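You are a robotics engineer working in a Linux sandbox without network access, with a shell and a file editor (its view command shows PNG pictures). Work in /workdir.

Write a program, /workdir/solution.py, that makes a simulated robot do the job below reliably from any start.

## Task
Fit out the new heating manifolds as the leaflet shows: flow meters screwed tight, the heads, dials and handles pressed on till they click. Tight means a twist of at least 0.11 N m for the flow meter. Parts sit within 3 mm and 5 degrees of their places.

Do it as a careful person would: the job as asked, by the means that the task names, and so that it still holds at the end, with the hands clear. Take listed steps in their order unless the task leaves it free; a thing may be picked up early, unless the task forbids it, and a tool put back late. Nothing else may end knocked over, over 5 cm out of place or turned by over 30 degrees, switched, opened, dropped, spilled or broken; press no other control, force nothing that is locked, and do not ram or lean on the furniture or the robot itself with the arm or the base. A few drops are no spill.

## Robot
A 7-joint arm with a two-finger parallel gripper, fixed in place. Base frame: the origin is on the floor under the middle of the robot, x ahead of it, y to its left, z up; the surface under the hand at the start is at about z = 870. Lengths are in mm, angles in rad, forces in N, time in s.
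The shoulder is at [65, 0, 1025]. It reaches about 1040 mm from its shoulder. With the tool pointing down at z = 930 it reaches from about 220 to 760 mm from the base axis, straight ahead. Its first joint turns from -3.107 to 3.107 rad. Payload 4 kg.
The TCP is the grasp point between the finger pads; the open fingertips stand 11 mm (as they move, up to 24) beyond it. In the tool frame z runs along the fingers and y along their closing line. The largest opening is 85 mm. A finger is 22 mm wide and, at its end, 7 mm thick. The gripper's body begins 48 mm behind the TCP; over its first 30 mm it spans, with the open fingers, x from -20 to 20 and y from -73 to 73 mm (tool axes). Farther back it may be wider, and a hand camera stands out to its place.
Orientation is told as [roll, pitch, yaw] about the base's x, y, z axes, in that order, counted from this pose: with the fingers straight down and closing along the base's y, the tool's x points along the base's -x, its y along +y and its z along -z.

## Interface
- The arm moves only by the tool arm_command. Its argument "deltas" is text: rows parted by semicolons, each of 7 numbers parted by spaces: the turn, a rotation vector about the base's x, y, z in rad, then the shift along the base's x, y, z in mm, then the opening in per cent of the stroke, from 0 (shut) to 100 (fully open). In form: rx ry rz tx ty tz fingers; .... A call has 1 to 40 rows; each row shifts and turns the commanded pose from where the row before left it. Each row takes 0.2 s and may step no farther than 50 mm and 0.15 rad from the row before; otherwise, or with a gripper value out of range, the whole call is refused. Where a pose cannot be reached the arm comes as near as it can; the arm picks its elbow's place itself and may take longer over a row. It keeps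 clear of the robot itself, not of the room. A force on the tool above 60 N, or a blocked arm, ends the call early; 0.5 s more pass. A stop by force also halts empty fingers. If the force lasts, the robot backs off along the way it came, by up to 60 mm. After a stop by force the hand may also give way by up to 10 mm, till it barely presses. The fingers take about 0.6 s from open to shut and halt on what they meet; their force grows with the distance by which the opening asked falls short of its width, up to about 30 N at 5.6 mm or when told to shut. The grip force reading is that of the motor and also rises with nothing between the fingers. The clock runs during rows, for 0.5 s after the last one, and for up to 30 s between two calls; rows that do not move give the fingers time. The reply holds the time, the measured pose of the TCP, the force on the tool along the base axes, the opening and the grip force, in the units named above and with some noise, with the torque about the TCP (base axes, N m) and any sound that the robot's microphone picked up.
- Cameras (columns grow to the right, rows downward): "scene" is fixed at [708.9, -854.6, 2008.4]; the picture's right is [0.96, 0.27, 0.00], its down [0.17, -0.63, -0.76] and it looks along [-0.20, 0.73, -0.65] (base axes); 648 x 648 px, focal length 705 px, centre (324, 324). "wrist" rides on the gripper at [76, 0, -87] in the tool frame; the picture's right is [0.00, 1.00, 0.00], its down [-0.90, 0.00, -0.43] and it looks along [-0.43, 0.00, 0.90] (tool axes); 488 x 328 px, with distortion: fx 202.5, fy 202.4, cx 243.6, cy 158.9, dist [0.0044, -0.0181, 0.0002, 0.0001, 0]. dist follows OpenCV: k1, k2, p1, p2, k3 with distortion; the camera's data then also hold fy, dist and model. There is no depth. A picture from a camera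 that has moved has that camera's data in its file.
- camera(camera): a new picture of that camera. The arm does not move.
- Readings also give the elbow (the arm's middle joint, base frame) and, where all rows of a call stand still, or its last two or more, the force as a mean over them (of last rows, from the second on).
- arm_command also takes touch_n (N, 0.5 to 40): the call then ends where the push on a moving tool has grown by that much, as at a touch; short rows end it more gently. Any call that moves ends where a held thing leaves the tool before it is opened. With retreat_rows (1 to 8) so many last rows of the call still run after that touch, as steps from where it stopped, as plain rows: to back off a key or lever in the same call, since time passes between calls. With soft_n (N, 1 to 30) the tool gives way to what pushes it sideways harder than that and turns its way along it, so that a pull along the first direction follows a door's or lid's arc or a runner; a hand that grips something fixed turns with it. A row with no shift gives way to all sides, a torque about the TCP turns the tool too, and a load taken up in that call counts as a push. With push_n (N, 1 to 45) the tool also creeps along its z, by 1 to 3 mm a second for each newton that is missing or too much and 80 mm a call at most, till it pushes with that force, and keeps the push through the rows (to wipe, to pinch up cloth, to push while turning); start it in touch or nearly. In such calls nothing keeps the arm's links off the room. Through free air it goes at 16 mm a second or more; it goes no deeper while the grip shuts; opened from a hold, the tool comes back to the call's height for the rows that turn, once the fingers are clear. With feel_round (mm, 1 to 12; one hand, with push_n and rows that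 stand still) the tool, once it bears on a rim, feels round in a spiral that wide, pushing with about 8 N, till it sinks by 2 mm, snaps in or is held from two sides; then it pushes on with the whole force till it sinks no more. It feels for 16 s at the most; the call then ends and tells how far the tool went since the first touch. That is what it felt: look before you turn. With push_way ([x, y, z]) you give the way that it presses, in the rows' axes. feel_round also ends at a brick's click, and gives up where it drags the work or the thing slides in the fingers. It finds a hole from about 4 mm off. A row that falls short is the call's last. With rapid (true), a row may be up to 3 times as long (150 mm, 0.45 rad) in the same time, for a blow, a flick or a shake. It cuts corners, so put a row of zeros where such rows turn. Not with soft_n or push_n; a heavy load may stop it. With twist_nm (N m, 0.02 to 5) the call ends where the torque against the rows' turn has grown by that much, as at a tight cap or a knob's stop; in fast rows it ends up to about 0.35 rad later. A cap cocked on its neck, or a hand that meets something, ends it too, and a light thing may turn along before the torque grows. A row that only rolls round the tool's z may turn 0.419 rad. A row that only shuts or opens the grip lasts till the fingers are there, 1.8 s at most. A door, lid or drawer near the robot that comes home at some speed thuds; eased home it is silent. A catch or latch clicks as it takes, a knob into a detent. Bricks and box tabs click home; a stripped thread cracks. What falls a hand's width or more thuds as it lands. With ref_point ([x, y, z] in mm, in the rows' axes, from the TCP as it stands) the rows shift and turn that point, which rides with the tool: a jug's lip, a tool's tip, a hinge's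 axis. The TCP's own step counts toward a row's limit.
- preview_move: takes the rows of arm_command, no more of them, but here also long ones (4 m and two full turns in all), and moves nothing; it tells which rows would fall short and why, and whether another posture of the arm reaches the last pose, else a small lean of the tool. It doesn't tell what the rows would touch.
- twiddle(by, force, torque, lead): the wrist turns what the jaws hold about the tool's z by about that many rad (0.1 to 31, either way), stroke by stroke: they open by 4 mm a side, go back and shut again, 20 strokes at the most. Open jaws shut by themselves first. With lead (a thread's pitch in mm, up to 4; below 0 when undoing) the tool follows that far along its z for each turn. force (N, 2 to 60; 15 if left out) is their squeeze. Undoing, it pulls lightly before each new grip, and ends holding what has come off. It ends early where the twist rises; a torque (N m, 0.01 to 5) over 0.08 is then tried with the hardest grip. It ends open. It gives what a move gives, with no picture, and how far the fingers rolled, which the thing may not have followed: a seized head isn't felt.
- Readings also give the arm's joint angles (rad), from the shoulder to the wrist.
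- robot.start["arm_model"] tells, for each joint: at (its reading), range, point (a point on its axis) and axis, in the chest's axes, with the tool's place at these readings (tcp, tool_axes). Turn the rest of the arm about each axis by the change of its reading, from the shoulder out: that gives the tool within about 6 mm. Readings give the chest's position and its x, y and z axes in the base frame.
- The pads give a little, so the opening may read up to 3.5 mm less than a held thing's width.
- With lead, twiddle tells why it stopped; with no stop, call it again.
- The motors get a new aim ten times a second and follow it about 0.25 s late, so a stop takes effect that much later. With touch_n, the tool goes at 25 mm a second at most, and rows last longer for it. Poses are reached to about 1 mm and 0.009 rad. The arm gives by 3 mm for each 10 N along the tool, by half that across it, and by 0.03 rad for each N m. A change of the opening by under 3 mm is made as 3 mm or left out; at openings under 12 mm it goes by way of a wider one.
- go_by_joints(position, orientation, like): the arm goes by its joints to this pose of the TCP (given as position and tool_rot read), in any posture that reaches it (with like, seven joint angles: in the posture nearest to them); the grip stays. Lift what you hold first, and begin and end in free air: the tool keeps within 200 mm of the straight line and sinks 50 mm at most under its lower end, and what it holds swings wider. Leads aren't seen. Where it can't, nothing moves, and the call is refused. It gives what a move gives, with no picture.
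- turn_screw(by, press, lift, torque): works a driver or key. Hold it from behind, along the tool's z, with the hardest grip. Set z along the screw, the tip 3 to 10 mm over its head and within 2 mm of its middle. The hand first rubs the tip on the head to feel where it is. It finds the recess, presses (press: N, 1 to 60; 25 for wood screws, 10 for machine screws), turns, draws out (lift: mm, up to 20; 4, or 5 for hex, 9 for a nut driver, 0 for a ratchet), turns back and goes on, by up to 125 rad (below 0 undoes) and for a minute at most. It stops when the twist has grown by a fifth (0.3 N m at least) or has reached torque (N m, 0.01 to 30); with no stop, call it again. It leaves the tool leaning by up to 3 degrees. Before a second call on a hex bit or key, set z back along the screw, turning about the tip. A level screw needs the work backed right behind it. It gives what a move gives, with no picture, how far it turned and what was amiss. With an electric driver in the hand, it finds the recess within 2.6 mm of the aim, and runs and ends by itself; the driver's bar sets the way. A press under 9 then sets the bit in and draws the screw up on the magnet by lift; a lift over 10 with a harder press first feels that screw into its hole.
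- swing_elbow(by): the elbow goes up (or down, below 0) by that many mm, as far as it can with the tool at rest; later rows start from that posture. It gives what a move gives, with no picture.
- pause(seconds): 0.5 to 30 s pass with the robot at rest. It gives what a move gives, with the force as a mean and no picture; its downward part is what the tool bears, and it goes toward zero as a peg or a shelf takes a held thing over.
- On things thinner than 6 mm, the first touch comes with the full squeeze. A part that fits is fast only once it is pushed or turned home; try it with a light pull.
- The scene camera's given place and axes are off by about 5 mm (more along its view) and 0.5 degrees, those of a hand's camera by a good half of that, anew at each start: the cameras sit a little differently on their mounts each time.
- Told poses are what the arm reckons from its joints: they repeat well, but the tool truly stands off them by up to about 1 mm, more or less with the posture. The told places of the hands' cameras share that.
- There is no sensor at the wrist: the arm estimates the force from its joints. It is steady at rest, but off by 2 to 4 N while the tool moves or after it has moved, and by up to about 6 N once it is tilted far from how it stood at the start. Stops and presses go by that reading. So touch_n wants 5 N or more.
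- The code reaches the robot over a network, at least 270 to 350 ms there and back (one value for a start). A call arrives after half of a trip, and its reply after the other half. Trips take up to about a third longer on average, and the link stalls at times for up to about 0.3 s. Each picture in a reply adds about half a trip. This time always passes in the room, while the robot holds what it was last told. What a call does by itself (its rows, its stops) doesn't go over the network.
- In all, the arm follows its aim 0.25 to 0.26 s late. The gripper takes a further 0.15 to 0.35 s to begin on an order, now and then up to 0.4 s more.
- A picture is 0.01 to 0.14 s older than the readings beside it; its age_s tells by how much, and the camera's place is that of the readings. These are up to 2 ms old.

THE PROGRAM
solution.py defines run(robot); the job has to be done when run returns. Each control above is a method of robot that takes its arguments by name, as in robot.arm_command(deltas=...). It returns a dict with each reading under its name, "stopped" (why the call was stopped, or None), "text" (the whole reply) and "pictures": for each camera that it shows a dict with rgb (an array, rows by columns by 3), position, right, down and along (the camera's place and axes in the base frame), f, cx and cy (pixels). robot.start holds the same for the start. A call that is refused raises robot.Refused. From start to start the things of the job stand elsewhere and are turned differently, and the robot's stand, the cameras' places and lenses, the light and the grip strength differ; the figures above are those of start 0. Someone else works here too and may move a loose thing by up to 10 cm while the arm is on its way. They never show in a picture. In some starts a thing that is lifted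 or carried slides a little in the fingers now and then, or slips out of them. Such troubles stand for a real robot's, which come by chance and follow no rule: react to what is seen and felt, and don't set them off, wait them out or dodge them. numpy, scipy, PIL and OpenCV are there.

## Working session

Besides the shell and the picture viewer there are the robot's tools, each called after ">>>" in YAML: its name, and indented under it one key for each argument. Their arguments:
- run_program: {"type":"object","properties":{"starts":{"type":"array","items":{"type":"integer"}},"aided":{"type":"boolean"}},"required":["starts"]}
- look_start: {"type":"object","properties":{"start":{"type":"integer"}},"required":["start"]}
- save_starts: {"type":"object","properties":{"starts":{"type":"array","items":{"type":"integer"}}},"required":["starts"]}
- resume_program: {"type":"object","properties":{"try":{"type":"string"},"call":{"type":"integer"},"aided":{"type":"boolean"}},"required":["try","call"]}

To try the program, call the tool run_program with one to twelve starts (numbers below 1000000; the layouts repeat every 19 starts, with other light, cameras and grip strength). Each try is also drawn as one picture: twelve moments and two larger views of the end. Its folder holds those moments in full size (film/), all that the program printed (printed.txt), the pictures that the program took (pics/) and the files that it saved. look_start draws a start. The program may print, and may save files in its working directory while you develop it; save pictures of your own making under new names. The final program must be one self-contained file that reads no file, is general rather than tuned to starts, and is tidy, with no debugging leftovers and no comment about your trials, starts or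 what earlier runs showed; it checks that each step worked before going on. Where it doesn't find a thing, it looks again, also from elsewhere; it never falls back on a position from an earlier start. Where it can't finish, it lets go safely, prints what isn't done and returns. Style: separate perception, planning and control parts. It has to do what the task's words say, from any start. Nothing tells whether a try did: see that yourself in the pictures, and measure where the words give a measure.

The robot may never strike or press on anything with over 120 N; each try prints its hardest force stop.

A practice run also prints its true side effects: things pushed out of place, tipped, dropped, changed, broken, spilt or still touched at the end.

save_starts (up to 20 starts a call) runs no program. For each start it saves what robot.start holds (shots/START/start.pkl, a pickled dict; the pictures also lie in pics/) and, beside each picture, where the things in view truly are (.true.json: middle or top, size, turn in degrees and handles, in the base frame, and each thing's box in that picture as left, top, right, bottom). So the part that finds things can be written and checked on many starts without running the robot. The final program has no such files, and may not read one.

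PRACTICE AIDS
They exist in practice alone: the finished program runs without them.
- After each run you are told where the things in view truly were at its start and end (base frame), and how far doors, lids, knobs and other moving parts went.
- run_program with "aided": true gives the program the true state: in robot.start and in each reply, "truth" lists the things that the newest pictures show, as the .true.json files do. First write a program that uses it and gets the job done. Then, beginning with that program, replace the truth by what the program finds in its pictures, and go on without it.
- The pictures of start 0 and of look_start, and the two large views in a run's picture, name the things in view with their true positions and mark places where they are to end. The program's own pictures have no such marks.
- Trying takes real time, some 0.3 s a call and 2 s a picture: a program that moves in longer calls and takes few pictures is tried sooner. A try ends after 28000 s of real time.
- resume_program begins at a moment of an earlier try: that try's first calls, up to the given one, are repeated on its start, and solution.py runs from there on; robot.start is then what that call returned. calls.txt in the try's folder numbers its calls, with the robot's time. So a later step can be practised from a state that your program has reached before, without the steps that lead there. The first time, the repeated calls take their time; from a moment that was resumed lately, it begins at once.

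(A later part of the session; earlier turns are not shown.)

View /workdir/dev/a.png

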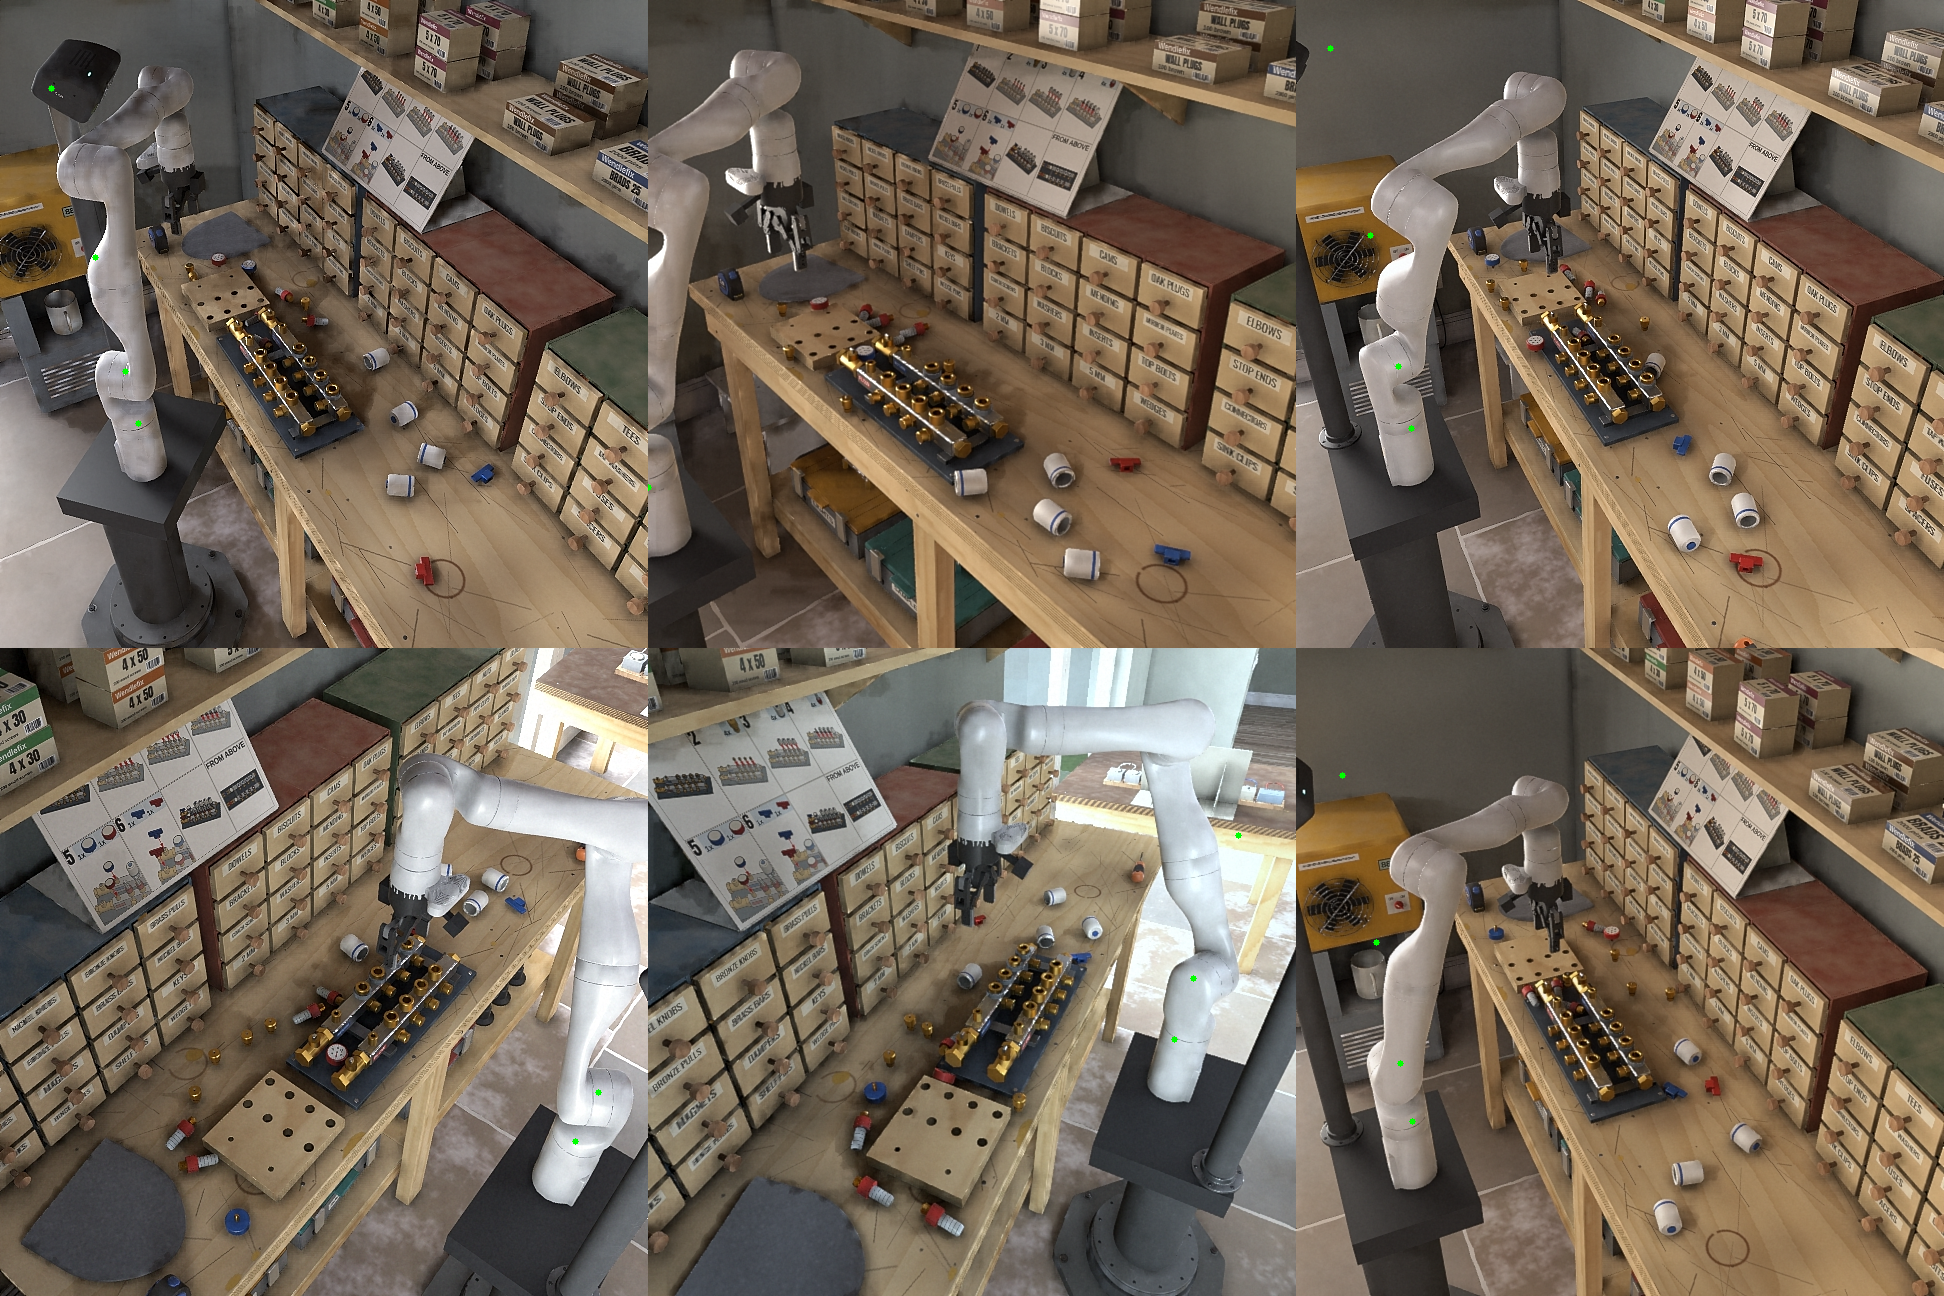

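```bash
cd /workdir; wc -l dev/src/*.py; ls runs | tail -20
```

```text
   291 dev/src/a_geometry.py
   265 dev/src/b_models.py
   176 dev/src/c_view.py
   265 dev/src/d_site.py
   344 dev/src/e_parts.py
   201 dev/src/g_motion.py
   390 dev/src/h_grasp.py
   167 dev/src/j_arm.py
   484 dev/src/k_skills.py
  2583 total
012_start2
013_start2
013_start4
013_start9
014_start1
014_start12
014_start14
014_start2
014_start4
014_start9
015_start9
016_start9
017_start0
017_start1
017_start10
017_start11
017_start12
017_start14
017_start17
017_start5
```

```bash
cd /workdir/dev; cat src/a_geometry.py src/b_models.py src/g_motion.py
```

```text
"""Fits out a pair of heating manifolds in the order of their leaflet.

Valve inserts and then heads go on the return bar, flow meters on the flow bar,
and last come the dials and the handles, red for flow and blue for return.
A part that does not lie ready for a grip from above is first stood up on the
bench or in the drilled block. Lengths are in mm, angles in rad, forces in N.

Parts of the program: geometry, models, perception, planning, control, the job.
"""
import itertools
from contextlib import suppress
from dataclasses import dataclass, field, replace
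from functools import cached_property, lru_cache

import cv2
import numpy as np
from scipy import ndimage
from scipy.linalg import block_diag
from scipy.optimize import least_squares
from scipy.spatial.transform import Rotation

# =============================================================================
# Geometry
# =============================================================================

X, Y, Z = np.eye(3)


def norm(v):
    return np.linalg.norm(v, axis=-1)


def unit(v):
    return v / np.maximum(norm(v), 1e-9)[..., None]


def wrap(angle):
    return (angle + np.pi) % (2 * np.pi) - np.pi


def circle(count):
    return np.arange(count) * 2 * np.pi / count


def heading(angle):
    """Level unit vectors at these angles from the x axis."""
    return np.stack([np.cos(angle), np.sin(angle), np.zeros_like(angle)], -1)


def pose(position=(0, 0, 0), rotation=np.eye(3)):
    """A 4 x 4 pose, or a stack of them."""
    position = np.asarray(position, float)
    shape = np.broadcast_shapes(position.shape[:-1], rotation.shape[:-2])
    result = np.zeros(shape + (4, 4))
    result[..., :3, :3], result[..., :3, 3], result[..., 3, 3] = rotation, position, 1
    return result


def rotation_by(vector):
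    vector = np.asarray(vector, float)
    return Rotation.from_rotvec(vector.reshape(-1, 3)).as_matrix().reshape(vector.shape + (3,))


def turn(axis, angle):
    """The pose that turns about an axis through the origin."""
    return pose(rotation=rotation_by(np.multiply.outer(angle, axis)))


def frame(z_axis, x_hint):
    """The rotation with this z axis and its x axis nearest to the hint."""
    z_axis = unit(np.asarray(z_axis, float))
    y_axis = unit(np.cross(z_axis, x_hint))
    return np.stack(np.broadcast_arrays(np.cross(y_axis, z_axis), y_axis, z_axis), -1)


def inverse(T):
    back = np.swapaxes(T[..., :3, :3], -1, -2)
    return pose(-(back @ T[..., :3, 3:])[..., 0], back)


def apply(T, points):
    """Points (n x 3, or a single one) moved by a pose or by each pose of a stack."""
    points = np.asarray(points, float)
    if points.ndim == 1:
        return T[..., :3, :3] @ points + T[..., :3, 3]
    return points @ np.swapaxes(T[..., :3, :3], -1, -2) + T[..., None, :3, 3]


def shifted(T, offset):
    return pose(T[..., :3, 3] + offset, T[..., :3, :3])


def nudged(T, step, pivot=(0, 0, 0)):
    """A pose shifted by step[:3] and turned by step[3:] about its own point `pivot`."""
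    rotation = rotation_by(step[..., 3:]) @ T[..., :3, :3]
    return pose(apply(T, pivot) + step[..., :3] - rotation @ np.asarray(pivot, float), rotation)


def turn_between(a, b):
    """The rotation vector, in base axes, that takes pose a to pose b."""
    change = b[..., :3, :3] @ np.swapaxes(a[..., :3, :3], -1, -2)
    return Rotation.from_matrix(change.reshape(-1, 3, 3)).as_rotvec().reshape(change.shape[:-1])


def yaw_of(T):
    return np.arctan2(T[1, 0], T[0, 0])


def angle_between(a, b):
    return np.arccos(np.clip(np.sum(unit(a) * unit(b), -1), -1, 1))


@dataclass(frozen=True, eq=False)
class Solid:
    """A box, or a cylinder along its own z axis. The bevels round off its lower and upper edges."""
    pose: np.ndarray
    half: np.ndarray
    round: bool = False
    colour: str = ''
    bevels: tuple = (0, 0)

    def moved(self, T):
        return Solid(T @ self.pose, self.half, self.round, self.colour, self.bevels)

    def rounded(self, *bevels):
        return replace(self, bevels=bevels)

    def local(self, points):
        return (points - self.pose[:3, 3]) @ self.pose[:3, :3]

    def distance(self, points):
        """Signed distance of points from the surface."""
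        p = np.abs(self.local(points))
        if self.round:
            gaps = [np.hypot(p[..., 0], p[..., 1]) - self.half[0], p[..., 2] - self.half[2]]
        else:
            gaps = [p[..., i] - self.half[i] for i in range(3)]
        outside = np.sqrt(sum(np.maximum(gap, 0) ** 2 for gap in gaps))
        return outside + np.minimum(np.maximum.reduce(gaps), 0)

    def entry(self, eye, rays):
        """How far along each unit ray from the eye the solid begins; infinite for a miss."""
        start, rays = self.local(eye), rays @ self.pose[:3, :3] + 1e-9
        low, high = (-self.half - start) / rays, (self.half - start) / rays
        enter, leave = np.minimum(low, high), np.maximum(low, high)
        if self.round:
            spread = rays[..., 0] ** 2 + rays[..., 1] ** 2
            middle = -(rays[..., :2] @ start[:2]) / spread
            square = middle ** 2 - (start[:2] @ start[:2] - self.half[0] ** 2) / spread
            chord = np.sqrt(np.maximum(square, 0))
            enter[..., 0] = enter[..., 1] = middle - chord
            leave[..., 0] = leave[..., 1] = middle + chord
        enter = np.maximum(np.maximum(enter[..., 0], enter[..., 1]), enter[..., 2])
        leave = np.minimum(np.minimum(leave[..., 0], leave[..., 1]), leave[..., 2])
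        return np.where((enter < leave) & (enter > 0), enter, np.inf)

    def edges(self, eye, spacing=2.0):
        """Points on the lines that may show as edges from the eye.

        Also returns their tangents, and how the bevels seem to shift them.
        """
        def line(middle, axis):
            length = self.half @ axis
            count = max(1, int(2 * length / spacing))
            steps = (np.arange(count) + 0.5) / count * 2 - 1
            return middle + np.outer(steps * length, axis), np.tile(axis, (count, 1))

        if self.round:
            radius, (x, y, _) = self.half[0], self.local(eye)
            angles = circle(max(8, int(2 * np.pi * radius / spacing)))
            lines = [(heading(angles) * radius + Z * end * self.half[2], heading(angles + np.pi / 2))
                     for end in (-1, 1)]
            graze = np.arccos(radius / max(np.hypot(x, y), radius))
            lines += [line(heading(np.arctan2(y, x) + side * graze) * radius, Z) for side in (-1, 1)]
        else:
            lines = [line((a * u + b * v) * self.half, axis)
                     for u, v, axis in ((X, Y, Z), (Y, Z, X), (Z, X, Y))
                     for a, b in itertools.product((-1, 1), repeat=2)]
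        points, tangents = map(np.vstack, zip(*lines))
        corners = np.sign(points) * (1 - np.abs(tangents))
        if self.round:
            corners[:, :2] = unit(points[:, :2])
        across = unit(np.cross(tangents, points - self.local(eye)))
        jut = np.sum(corners * across, 1)
        insets = np.where(points[:, 2] > 0, *self.bevels[::-1]) * (np.clip(jut, -1, 1) - jut)
        axes = self.pose[:3, :3].T
        return apply(self.pose, points), tangents @ axes, insets[:, None] * across @ axes

    def patches(self, spacing):
        """Middles of small patches that tile the surface, with their normals times their areas."""
        def cells(half):
            count = max(1, round(2 * half / spacing))
            return ((np.arange(count) + 0.5) / count * 2 - 1) * half

        tiles = []
        if self.round:
            radius, length = self.half[0], self.half[2]
            ring = heading(circle(max(8, round(2 * np.pi * radius / spacing))))
            area = 4 * np.pi * radius * length / len(ring) / len(cells(length))
            tiles += [(ring * radius + Z * z, ring * area) for z in cells(length)]
            radii = cells(radius / 2) + radius / 2
            for r, end in itertools.product(radii, (-Z, Z)):
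                ring = heading(circle(max(4, round(2 * np.pi * r / spacing))))
                area = 2 * np.pi * r * radius / len(radii) / len(ring)
                tiles.append((ring * r + end * length, ring * 0 + end * area))
        else:
            for (u, v, w), end in itertools.product(((X, Y, Z), (Y, Z, X), (Z, X, Y)), (-1, 1)):
                face = np.array([a * u + b * v for a in cells(self.half @ u) for b in cells(self.half @ v)])
                area = 4 * (self.half @ u) * (self.half @ v) / len(face)
                tiles.append((face + end * w * self.half, face * 0 + end * w * area))
        points, normals = map(np.vstack, zip(*tiles))
        return apply(self.pose, points), normals @ self.pose[:3, :3].T

    def outline(self):
        """Points whose convex hull is the solid."""
        if self.round:
            rim = heading(circle(24)) * self.half[0]
            points = np.vstack([rim - Z * self.half[2], rim + Z * self.half[2]])
        else:
            points = np.array(list(itertools.product((-1, 1), repeat=3))) * self.half
        return apply(self.pose, points)

    def skin(self, spacing):
        """Points all over the surface, edges included."""
        def steps(half):
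            return np.linspace(-half, half, int(np.ceil(2 * half / spacing)) + 1)

        if self.round:
            radius, length = self.half[0], self.half[2]
            rim = heading(circle(max(8, int(2 * np.pi * radius / spacing)))) * radius
            disc = np.array([[x, y, 0] for x in steps(radius) for y in steps(radius)] + [[0, 0, 0]])
            disc = disc[norm(disc) < radius - 1]
            points = np.vstack([rim + Z * z for z in steps(length)]
                               + [disc + Z * length, disc - Z * length])
        else:
            points = np.array(list(itertools.product(*map(steps, self.half))))
            points = points[np.isclose(np.abs(points), self.half).any(1)]
        return apply(self.pose, points)


def box(x, y, z, colour=''):
    """A box between the limits given for each axis."""
    limits = np.array([x, y, z], float)
    return Solid(pose(limits.mean(1)), np.abs(limits[:, 1] - limits[:, 0]) / 2, False, colour)


def rod(start, end, diameter, colour=''):
    start, end = np.array(start, float), np.array(end, float)
    axes = frame(end - start, Y if abs(unit(end - start)[0]) > 0.9 else X)
    half = np.array([diameter, diameter, norm(end - start)]) / 2
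    return Solid(pose((start + end) / 2, axes), half, True, colour)


def post(diameter, bottom, top, colour='', at=(0, 0)):
    return rod((*at, bottom), (*at, top), diameter, colour)


def moved(solids, T):
    return [solid.moved(T) for solid in solids]


def clearance(solids, points, reach=60.0):
    """Distance of each point from the nearest solid, up to `reach`."""
    flat = points.reshape(-1, 3)
    result = np.full(len(flat), reach)
    if len(flat):
        low, high = flat.min(0) - reach, flat.max(0) + reach
        x, y, z = flat.T.copy()
        for solid in solids:
            centre, span = solid.pose[:3, 3], np.abs(solid.pose[:3, :3]) @ solid.half
            if np.any(centre + span < low) or np.any(centre - span > high):
                continue
            near = np.flatnonzero((z < centre[2] + span[2] + reach)
                                  & (np.abs(x - centre[0]) < span[0] + reach)
                                  & (np.abs(y - centre[1]) < span[1] + reach))
            result[near] = np.minimum(result[near], solid.distance(flat[near]))
    return result.reshape(points.shape[:-1])


def cast(solids, eye, rays):
    """The distance to, and the number of, the first solid along each ray (-1 for none)."""
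    entries = np.array([np.full(rays.shape[:-1], np.inf)] + [s.entry(eye, rays) for s in solids])
    return entries.min(0), entries.argmin(0) - 1


def hidden(solids, eye, points, slack=0.5):
    """Which points cannot be seen from the eye."""
    sight = np.linspace(points.mean(0), eye, 24)
    slop = norm(points - sight[0]).max() + norm(sight[1] - sight[0])
    solids = [solid for solid in solids if solid.distance(sight).min() < slop]
    return cast(solids, eye, unit(points - eye))[0] < norm(points - eye) - slack


# =============================================================================
# Models
# =============================================================================

# --- The manifolds. Their frame lies on the bench midway between the dial
# --- pockets; x points from the flow bar to the return bar, y to the ball valves.

BAR = 42.0
FLOW_PORTS = [np.array([-BAR, -58.0 - 50 * i, 76.0]) for i in range(4)]
RETURN_PORTS = [np.array([BAR, -83.0 - 50 * i, 74.0]) for i in range(4)]
POCKETS = {'red': np.array([-BAR, 0.0, 76.0]), 'blue': np.array([BAR, 0.0, 76.0])}
SPINDLES = {'red': np.array([-BAR, 65.0, 76.0]), 'blue': np.array([BAR, 65.0, 76.0])}
PLATE = box((-86, 86), (-305, 106), (0, 12), 'dark')


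def manifold_solids():
    solids = [PLATE, box((-62, 62), (-42, -17), (12, 22), 'steel'),
              box((-62, 62), (-270, -245), (12, 22), 'steel')]
    for x in (-BAR, BAR):
        solids += [box((x - 16, x + 16), (-271, 26), (22, 54), 'steel'),
                   rod((x, -285, 38), (x, -271, 38), 31, 'brass'),
                   rod((x, 26, 38), (x, 41, 38), 35, 'brass'),
                   rod((x, 41, 38), (x, 89, 38), 30, 'brass'),
                   rod((x, 89, 38), (x, 103, 38), 35, 'brass'),
                   post(18, 54, 76, 'brass', (x, 0)),
                   post(20, 50, 66, 'brass', (x, 65)),
                   box((x - 3, x + 3), (60, 70), (66, 76), 'steel')]
    for x, y, top in FLOW_PORTS + RETURN_PORTS:
        solids += [post(28, 54, top, 'brass', (x, y)),
                   rod((x - 41, y, 38), (x - 25, y, 38), 21, 'brass'),
                   rod((x - 25, y, 38), (x - 16, y, 38), 26, 'brass')]
    return solids + [post(34, 54, 62, 'steel', port[:2]) for port in RETURN_PORTS]


MANIFOLD = manifold_solids()

# --- The drilled block. Its frame lies on the bench under the first row of holes.

BLOCK = box((-83, 83), (-22, 156), (0, 26), 'wood')
HOLES = ([(np.array([x, y, 26.0]), 16.6) for y in (0, 60) for x in (-69, -23, 23, 69)]
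         + [(np.array([x, 130, 26.0]), 8.6) for x in (-45, 45)])

# --- The bench. Its frame lies on the front edge, with x across the top.

BENCH_LEVEL = 870.0
BENCH_TOP = box((0, 900), (-2000, 2000), (-60, 0), 'wood')
BENCH_DEPTH = 376.0     # as far as the knobs of the drawers at its back
DRAWERS = box((BENCH_DEPTH + 33, 900), (-2000, 2000), (0, 900), 'any')
KNOB_ROWS = [box((BENCH_DEPTH, BENCH_DEPTH + 35), (-2000, 2000), heights, 'any')
             for heights in ((15, 43), (97, 125), (179, 207), (260, 900))]

# --- The parts. A part's z runs up from the end that goes on the manifold.


@dataclass(frozen=True, eq=False)
class Waist:
    """A stretch of a part that the pads can take between them."""
    width: float
    low: float
    high: float
    across: tuple = (1, 0, 0)
    flat: float = 0.0       # the breadth of its faces; none where it is round
< truncated lines 356-443 >
...                   Waist(22, 0, 11, flat=14)),
                        tips=4, proud=5, rim=10)
           for colour in ('blue', 'red')}
STOCK = {INSERT: 4, HEAD: 4, METER: 4, **dict.fromkeys([*DIALS.values(), *HANDLES.values()], 1)}


@dataclass(eq=False)
class Part:
    kind: Kind
    pose: np.ndarray
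    merit: float = 0.0
    fitted: bool = False
    setbacks: int = 0
    shunned: list = field(default_factory=list)     # poses of the tool in which a grip failed

    @property
    def solids(self):
        return moved(self.kind.solids, self.pose)

    @property
    def middle(self):
        return apply(self.pose, self.kind.pivot)

    @property
    def tilt(self):
        return angle_between(self.pose[:3, 2], Z)

    def near(self, other):
        return norm(self.middle - other.middle) < 5 and angle_between(self.pose[:3, 2], other.pose[:3, 2]) < 0.3


@dataclass(eq=False)
class Seat:
    """A place on the manifolds. `base` is the seat that has to be filled before it."""
    kind: Kind
    pose: np.ndarray
    base: 'Seat' = None
    part: Part = None

    @property
    def vacant(self):
        return self.part is None and (self.base is None or self.base.part is not None)

    @property
    def perch(self):
        return shifted(self.pose, Z * self.kind.proud)


def seats_on(manifold):
    """All seats, in the order of the leaflet."""
    inserts = [Seat(INSERT, manifold @ pose(port - Z * INSERT.shoulder)) for port in RETURN_PORTS]
    heads = [Seat(HEAD, manifold @ pose(port - Z * 6), base) for port, base in zip(RETURN_PORTS, inserts)]
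    meters = [Seat(METER, manifold @ pose(port - Z * 12)) for port in FLOW_PORTS]
    dials = [Seat(kind, manifold @ pose(POCKETS[colour] - Z * kind.shoulder))
             for colour, kind in DIALS.items()]
    handles = [Seat(kind, manifold @ pose(SPINDLES[colour] - Z * 10) @ turn(Z, np.pi / 2))
               for colour, kind in HANDLES.items()]
    return inserts + heads + meters + dials + handles


# --- The hand, in the tool frame.

STROKE = 85.0
PAD_WIDTH, PAD_LENGTH = 22.0, 37.5
CAMERA_MOUNT = pose((76, 0, -87), frame((-0.43, 0, 0.903), Y))


def fingertip(opening):
    """How far the fingertips stand beyond the TCP at this opening."""
    return np.sqrt(57.5 ** 2 - (opening / 2 - 5.7) ** 2) - 33.0


def link(a, b, width, depth):
    """A bar of the finger linkage between two joints given as (y, z)."""
    a, b = np.array([0, *a], float), np.array([0, *b], float)
    half = np.array([depth, width, norm(b - a) + 0.7 * width]) / 2
    return Solid(pose((a + b) / 2, frame(b - a, X)), half)


def finger_solids(opening):
    """Pads first, then what carries them."""
    face, tip = opening / 2, fingertip(opening)
    knuckle = (62.0, -70 - 0.22 * opening)
    pad = [box((-11, 11), (face, face + 7.5), (tip - PAD_LENGTH, tip)),
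           box((-7.5, 7.5), (face + 7.5, face + 13), (tip - PAD_LENGTH, tip - 6))]
    linkage = [box((-14, 14), (face + 1, face + 15), (tip - 51, tip - PAD_LENGTH)),
               link((face + 8, tip - 46), (face + 25.7, tip - 52), 13, 28),
               link((face + 25.7, tip - 51), knuckle, 14, 28),
               link((13, -77.5), (face + 7.5, tip - 45), 12, 39)]
    other = turn(Z, np.pi)
    return pad + moved(pad, other), linkage + moved(linkage, other)


HAND_BODY = [box((-16, 16), (-19, 19), (-70, -50)),
             box((-20, 20), (-62, 62), (-100, -66)),
             post(77, -250, -103),
             box((-57, -33), (-18, 18), (-123, -85)),
             Solid(CAMERA_MOUNT @ pose((0, 0, -12)), np.array([16.0, 14, 13])),
             link((0, 0), (0, 38), 12, 10).moved(pose((34, 0, -124), frame((0.91, 0, 0.42), Y))),
             box((30, 79), (-52, 52), (-177, -146))]


def hand_solids(opening):
    pads, linkage = finger_solids(opening)
    return pads + linkage + HAND_BODY


@lru_cache(maxsize=None)
def hand_points(opening, coarse=False):
    """Points on the hand at an opening in whole mm, and the berth that each should be given."""
    spacings = (14, 30, 35) if coarse else (4, 7.5, 16)
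    groups = [np.vstack([solid.skin(spacing) for solid in solids])
              for solids, spacing in zip((*finger_solids(opening), HAND_BODY), spacings)]
    return np.vstack(groups), np.repeat((0.0, 1.0, 6.0), [len(group) for group in groups])


# =============================================================================
# Planning: postures, routes and points of view
# =============================================================================

class Kinematics:
    """The arm's geometry, as told at the start."""

    SWIVELS = np.array([0, 0.2, -0.2, 0.45, -0.45, 0.75, -0.75])

    def __init__(self, start):
        model = start['arm_model']
        chest = pose(start['chest position'], np.array(start['chest axes']).T)
        self.at = np.array(model['at'])
        self.points = apply(chest, model['point'])
        self.axes = unit(np.array(model['axis']) @ chest[:3, :3].T)
        tool_axes = Rotation.from_matrix(np.array(model['tool_axes']).T).as_matrix()
        self.tool = chest @ pose(model['tcp'], tool_axes)
        self.low, self.high = np.array(model['range']).T + [[0.07], [-0.07]]
        self.low[3], self.low[5] = 0.2, 0.2
        self.shoulder = np.array([*self.points[0, :2], self.points[1, 2]])
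        chain = np.vstack([self.points[[1, 3, 5]], self.tool[:3, 3]])
        self.upper, self.fore, self.hand = norm(np.diff(chain, axis=0))
        self.column = post(130, 600, self.shoulder[2] + 70, at=self.shoulder[:2])

    def forward(self, joints):
        """The tool's pose, and a point on each joint's axis with that axis."""
        T = np.eye(4)
        points, axes = [], []
        for i, (point, axis) in enumerate(zip(self.points, self.axes)):
            spin = rotation_by(np.multiply.outer(joints[..., i] - self.at[i], axis))
            T = T @ pose(point - spin @ point, spin)
            points.append(apply(T, point))
            axes.append(T[..., :3, :3] @ axis)
        return T @ self.tool, np.stack(points, -2), np.stack(axes, -2)

    def guesses(self, tools):
        """Nearly right postures for each pose, one for each swivel of the elbow."""
        tools = tools[..., None, :, :]
        reach = tools[..., :3, 3] - self.hand * tools[..., :3, 2] - self.shoulder
        length, along = norm(reach)[..., None], unit(reach)
        above = unit(Z - along * along[..., 2:])
        cosine = np.clip((self.upper ** 2 + length ** 2 - self.fore ** 2)
                         / (2 * self.upper * length), -1, 1)
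        swivel = self.SWIVELS[:, None]
        upper = cosine * along + np.sqrt(1 - cosine ** 2) * (
            np.cos(swivel) * above + np.sin(swivel) * np.cross(along, above))
        sign = np.where(np.sum(upper[..., :2] * along[..., :2], -1) < 0, -1, 1)
        q1 = np.arctan2(sign * upper[..., 1], sign * upper[..., 0])
        q2 = sign * np.arccos(np.clip(upper[..., 2], -1, 1))
        axes = (turn(Z, q1) @ turn(Y, q2))[..., :3, :3]
        fore = np.einsum('...ji,...j->...i', axes, unit(reach - self.upper * upper))
        q3, q4 = -np.arctan2(fore[..., 1], fore[..., 0]), np.arccos(np.clip(fore[..., 2], -1, 1))
        axes = axes @ (turn(Z, -q3) @ turn(Y, q4))[..., :3, :3]
        rest = np.swapaxes(axes, -1, -2) @ tools[..., :3, :3] * (-1, -1, 1)
        return np.stack([q1, q2, q3, q4, -np.arctan2(rest[..., 1, 2], rest[..., 0, 2]),
                         np.arccos(np.clip(rest[..., 2, 2], -1, 1)),
                         -np.arctan2(rest[..., 2, 1], -rest[..., 2, 0])], -1)

    def strain(self, joints):
        """How awkward a posture is; infinite beyond the limits."""
        room = np.minimum(joints - self.low, self.high - joints)
        cost = np.sum(np.maximum(0.3 - room, 0), -1) * 3
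        cost = cost + 0.6 * np.abs(joints[..., 2]) + 0.15 * np.abs(joints[..., 4])
        return np.where((room.min(-1) < 0) | (np.abs(joints[..., 2]) > 1.5), np.inf, cost)

    def ease(self, tools):
        """The least strain with which each pose is reached."""
        return self.strain(self.guesses(tools)).min(-1)

    def solve(self, tools, joints):
        """Exact postures near the given ones; not a number where there is none."""
        joints = joints.copy()
        weights = np.array([1, 1, 0.3, 1, 1, 1, 1])
        for _ in range(12):
            now, points, axes = self.forward(joints)
            error = np.concatenate([(tools - now)[..., :3, 3] / 300, turn_between(now, tools)], -1)
            if np.abs(error).max() < 2e-4:
                break
            swings = np.cross(axes, now[..., None, :3, 3] - points) / 300
            jacobian = np.concatenate([swings, axes], -1) * weights[:, None]
            square = np.swapaxes(jacobian, -1, -2) @ jacobian + 2e-4 * np.eye(6)
            step = (jacobian @ np.linalg.solve(square, error[..., None]))[..., 0] * weights
            joints += np.clip(step, -0.3, 0.3)
        return np.where(np.abs(error).max(-1, keepdims=True) < 1e-3, joints, np.nan)

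    def follow(self, tools, near=None):
        """Postures with one swivel for a short run of poses, or None."""
        options = self.guesses(tools)
        cost = self.strain(options).max(0) + 2 * np.abs(np.diff(options, axis=0)).sum(0).max(-1)
        if near is not None:
            cost = cost + 0.1 * np.abs(options[0] - near).max(-1)
        for choice in np.argsort(cost)[:3]:
            if np.isfinite(cost[choice]):
                joints = self.solve(tools, options[:, choice])
                if np.all(np.isfinite(self.strain(joints))) \
                        and np.abs(joints - joints[0]).max() < 1.5:
                    return joints
        return None

    def limbs(self, joints):
        """Centres of balls of about 55 mm radius that cover the arm."""
        tool, points, _ = self.forward(joints)
        elbow, wrist = points[..., 3, :], points[..., 5, :]
        runs = [np.linspace(points[..., 1, :], elbow, 6)[2:], np.linspace(elbow, wrist, 7)[1:],
                [apply(tool, (0, 0, -260))]]
        return np.moveaxis(np.concatenate(runs), 0, -2)


class Router:
    """Finds ways through the free air above the work."""

    MARGIN = 18.0

    def __init__(self, kinematics, site):
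        self.kinematics, self.site = kinematics, site
        self.random = np.random.default_rng(0)

    def room(self, joints, points):
        """Clearance of the arm, and of these points that ride with the tool."""
        tool = self.kinematics.forward(joints)[0]
        limbs = clearance(self.site.furniture(), self.kinematics.limbs(joints), 120.0) - 55
        return np.minimum(self.headroom(tool, points), limbs.min(-1))

    def headroom(self, tools, points):
        solids = self.site.skyline() + [self.kinematics.column]
        return clearance(solids, apply(tools, points), 30.0).min(-1)

    def aloft(self, tool, points):
        """The pose straight above this one from which the arm may swing."""
        tools = shifted(tool, np.outer(np.arange(0, 200, 10), Z))
        roofs = [solid for solid in self.site.skyline() if solid.half[2] < 200]
        clear = clearance(roofs, apply(tools, points), 30.0).min(-1) > self.MARGIN + 2
        return tools[clear.argmax()] if clear.any() else tools[-1]

    def route(self, start, goal, points):
        """Postures between which the joints may turn evenly; none if no way is found."""
        ends = self.room(np.array([start, goal]), points)

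        def free(a, b):
            path = np.linspace(a, b, int(np.abs(b - a).max() / 0.05) + 2)
            slack = np.minimum(ends[0] - 3 + 60 * np.abs(path - start).max(1),
                               ends[1] - 3 + 60 * np.abs(path - goal).max(1))
            return np.all(self.room(path, points) >= np.minimum(self.MARGIN, slack))

        if free(start, goal):
            return [goal]
        count = 240
        spread = np.outer(np.linspace(0.1, 1, count), (0.3, 0.6, 0.3, 0.7, 0.8, 0.7, 1))
        vias = start + np.outer(self.random.uniform(0, 1, count), goal - start)
        vias += spread * self.random.normal(size=(count, 7))
        vias = np.clip(vias, self.kinematics.low, self.kinematics.high)
        vias = vias[self.room(vias, points) > self.MARGIN + 5]
        places = self.kinematics.forward(np.vstack([start, goal, vias]))[0][:, :3, 3]
        cost = norm(vias - start) + norm(vias - goal)
        cost += (norm(places[2:] - places[0]) + norm(places[2:] - places[1])) / 150
        cost += np.maximum(-apply(inverse(self.site.bench), places[2:])[:, 0], 0) / 30
        firsts, lasts = [], []
        for via in vias[np.argsort(cost)[:60]]:
            there, onward = free(start, via), free(via, goal)
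            if there and onward:
                return [via, goal]
            firsts += [via] * bool(there)
            lasts += [via] * bool(onward)
        for first, last in itertools.product(firsts[:8], lasts[:8]):
            if free(first, last):
                return [first, last, goal]
        return []

    def outlooks(self, target, distance, joints, points, side=Z, upward=None, blockers=()):
        """Postures from which the hand's camera sees the target, the best first.

        `side` is where the camera had best stand as seen from the target, and
        `upward` the way in which the top of the picture had best point.
        """
        sides = np.vstack([Z] + [Z * np.cos(lean) + heading(circle(12)) * np.sin(lean)
                                 for lean in (0.22, 0.45, 0.7, 0.95)])
        around = target + np.vstack([heading(circle(6)) * 12, Z * 5])
        shut = np.array([hidden(blockers, target + distance * s, around).mean() for s in sides])
        cameras, costs = [], []
        for further, aim in itertools.product((1, 1.25, 1.6), (0, 0.25, 0.5, -0.3)):
            base = pose(target + sides * distance * further, frame(-sides, X + 0.01 * Y))
            cameras.append(base[:, None] @ turn(Z, circle(16)) @ turn(X, -aim))
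            cost = 2.5 * angle_between(sides, side) + 6 * shut + 3 * (further - 1)
            costs.append(np.repeat(cost + 0.5 * abs(aim - 0.15), 16))
        cameras, cost = np.reshape(cameras, (-1, 4, 4)), np.concatenate(costs)
        if upward is not None:
            cost += angle_between(-cameras[:, :3, 1], upward)
        tools = cameras @ inverse(CAMERA_MOUNT)
        options = self.kinematics.guesses(tools)
        efforts = 0.5 * self.kinematics.strain(options) + 0.25 * np.abs(options - joints).max(-1)
        cost += efforts.min(1)
        order = np.argsort(cost)[:np.isfinite(cost).sum()]
        for batch in np.array_split(order, len(order) // 40 + 1):
            batch = batch[self.headroom(tools[batch], points) > self.MARGIN]
            for index in batch:
                posture = self.kinematics.solve(tools[index], options[index, efforts[index].argmin()])
                if np.isfinite(self.kinematics.strain(posture) + posture.sum()) \
                        and self.room(posture, points) > self.MARGIN:
                    yield posture
```

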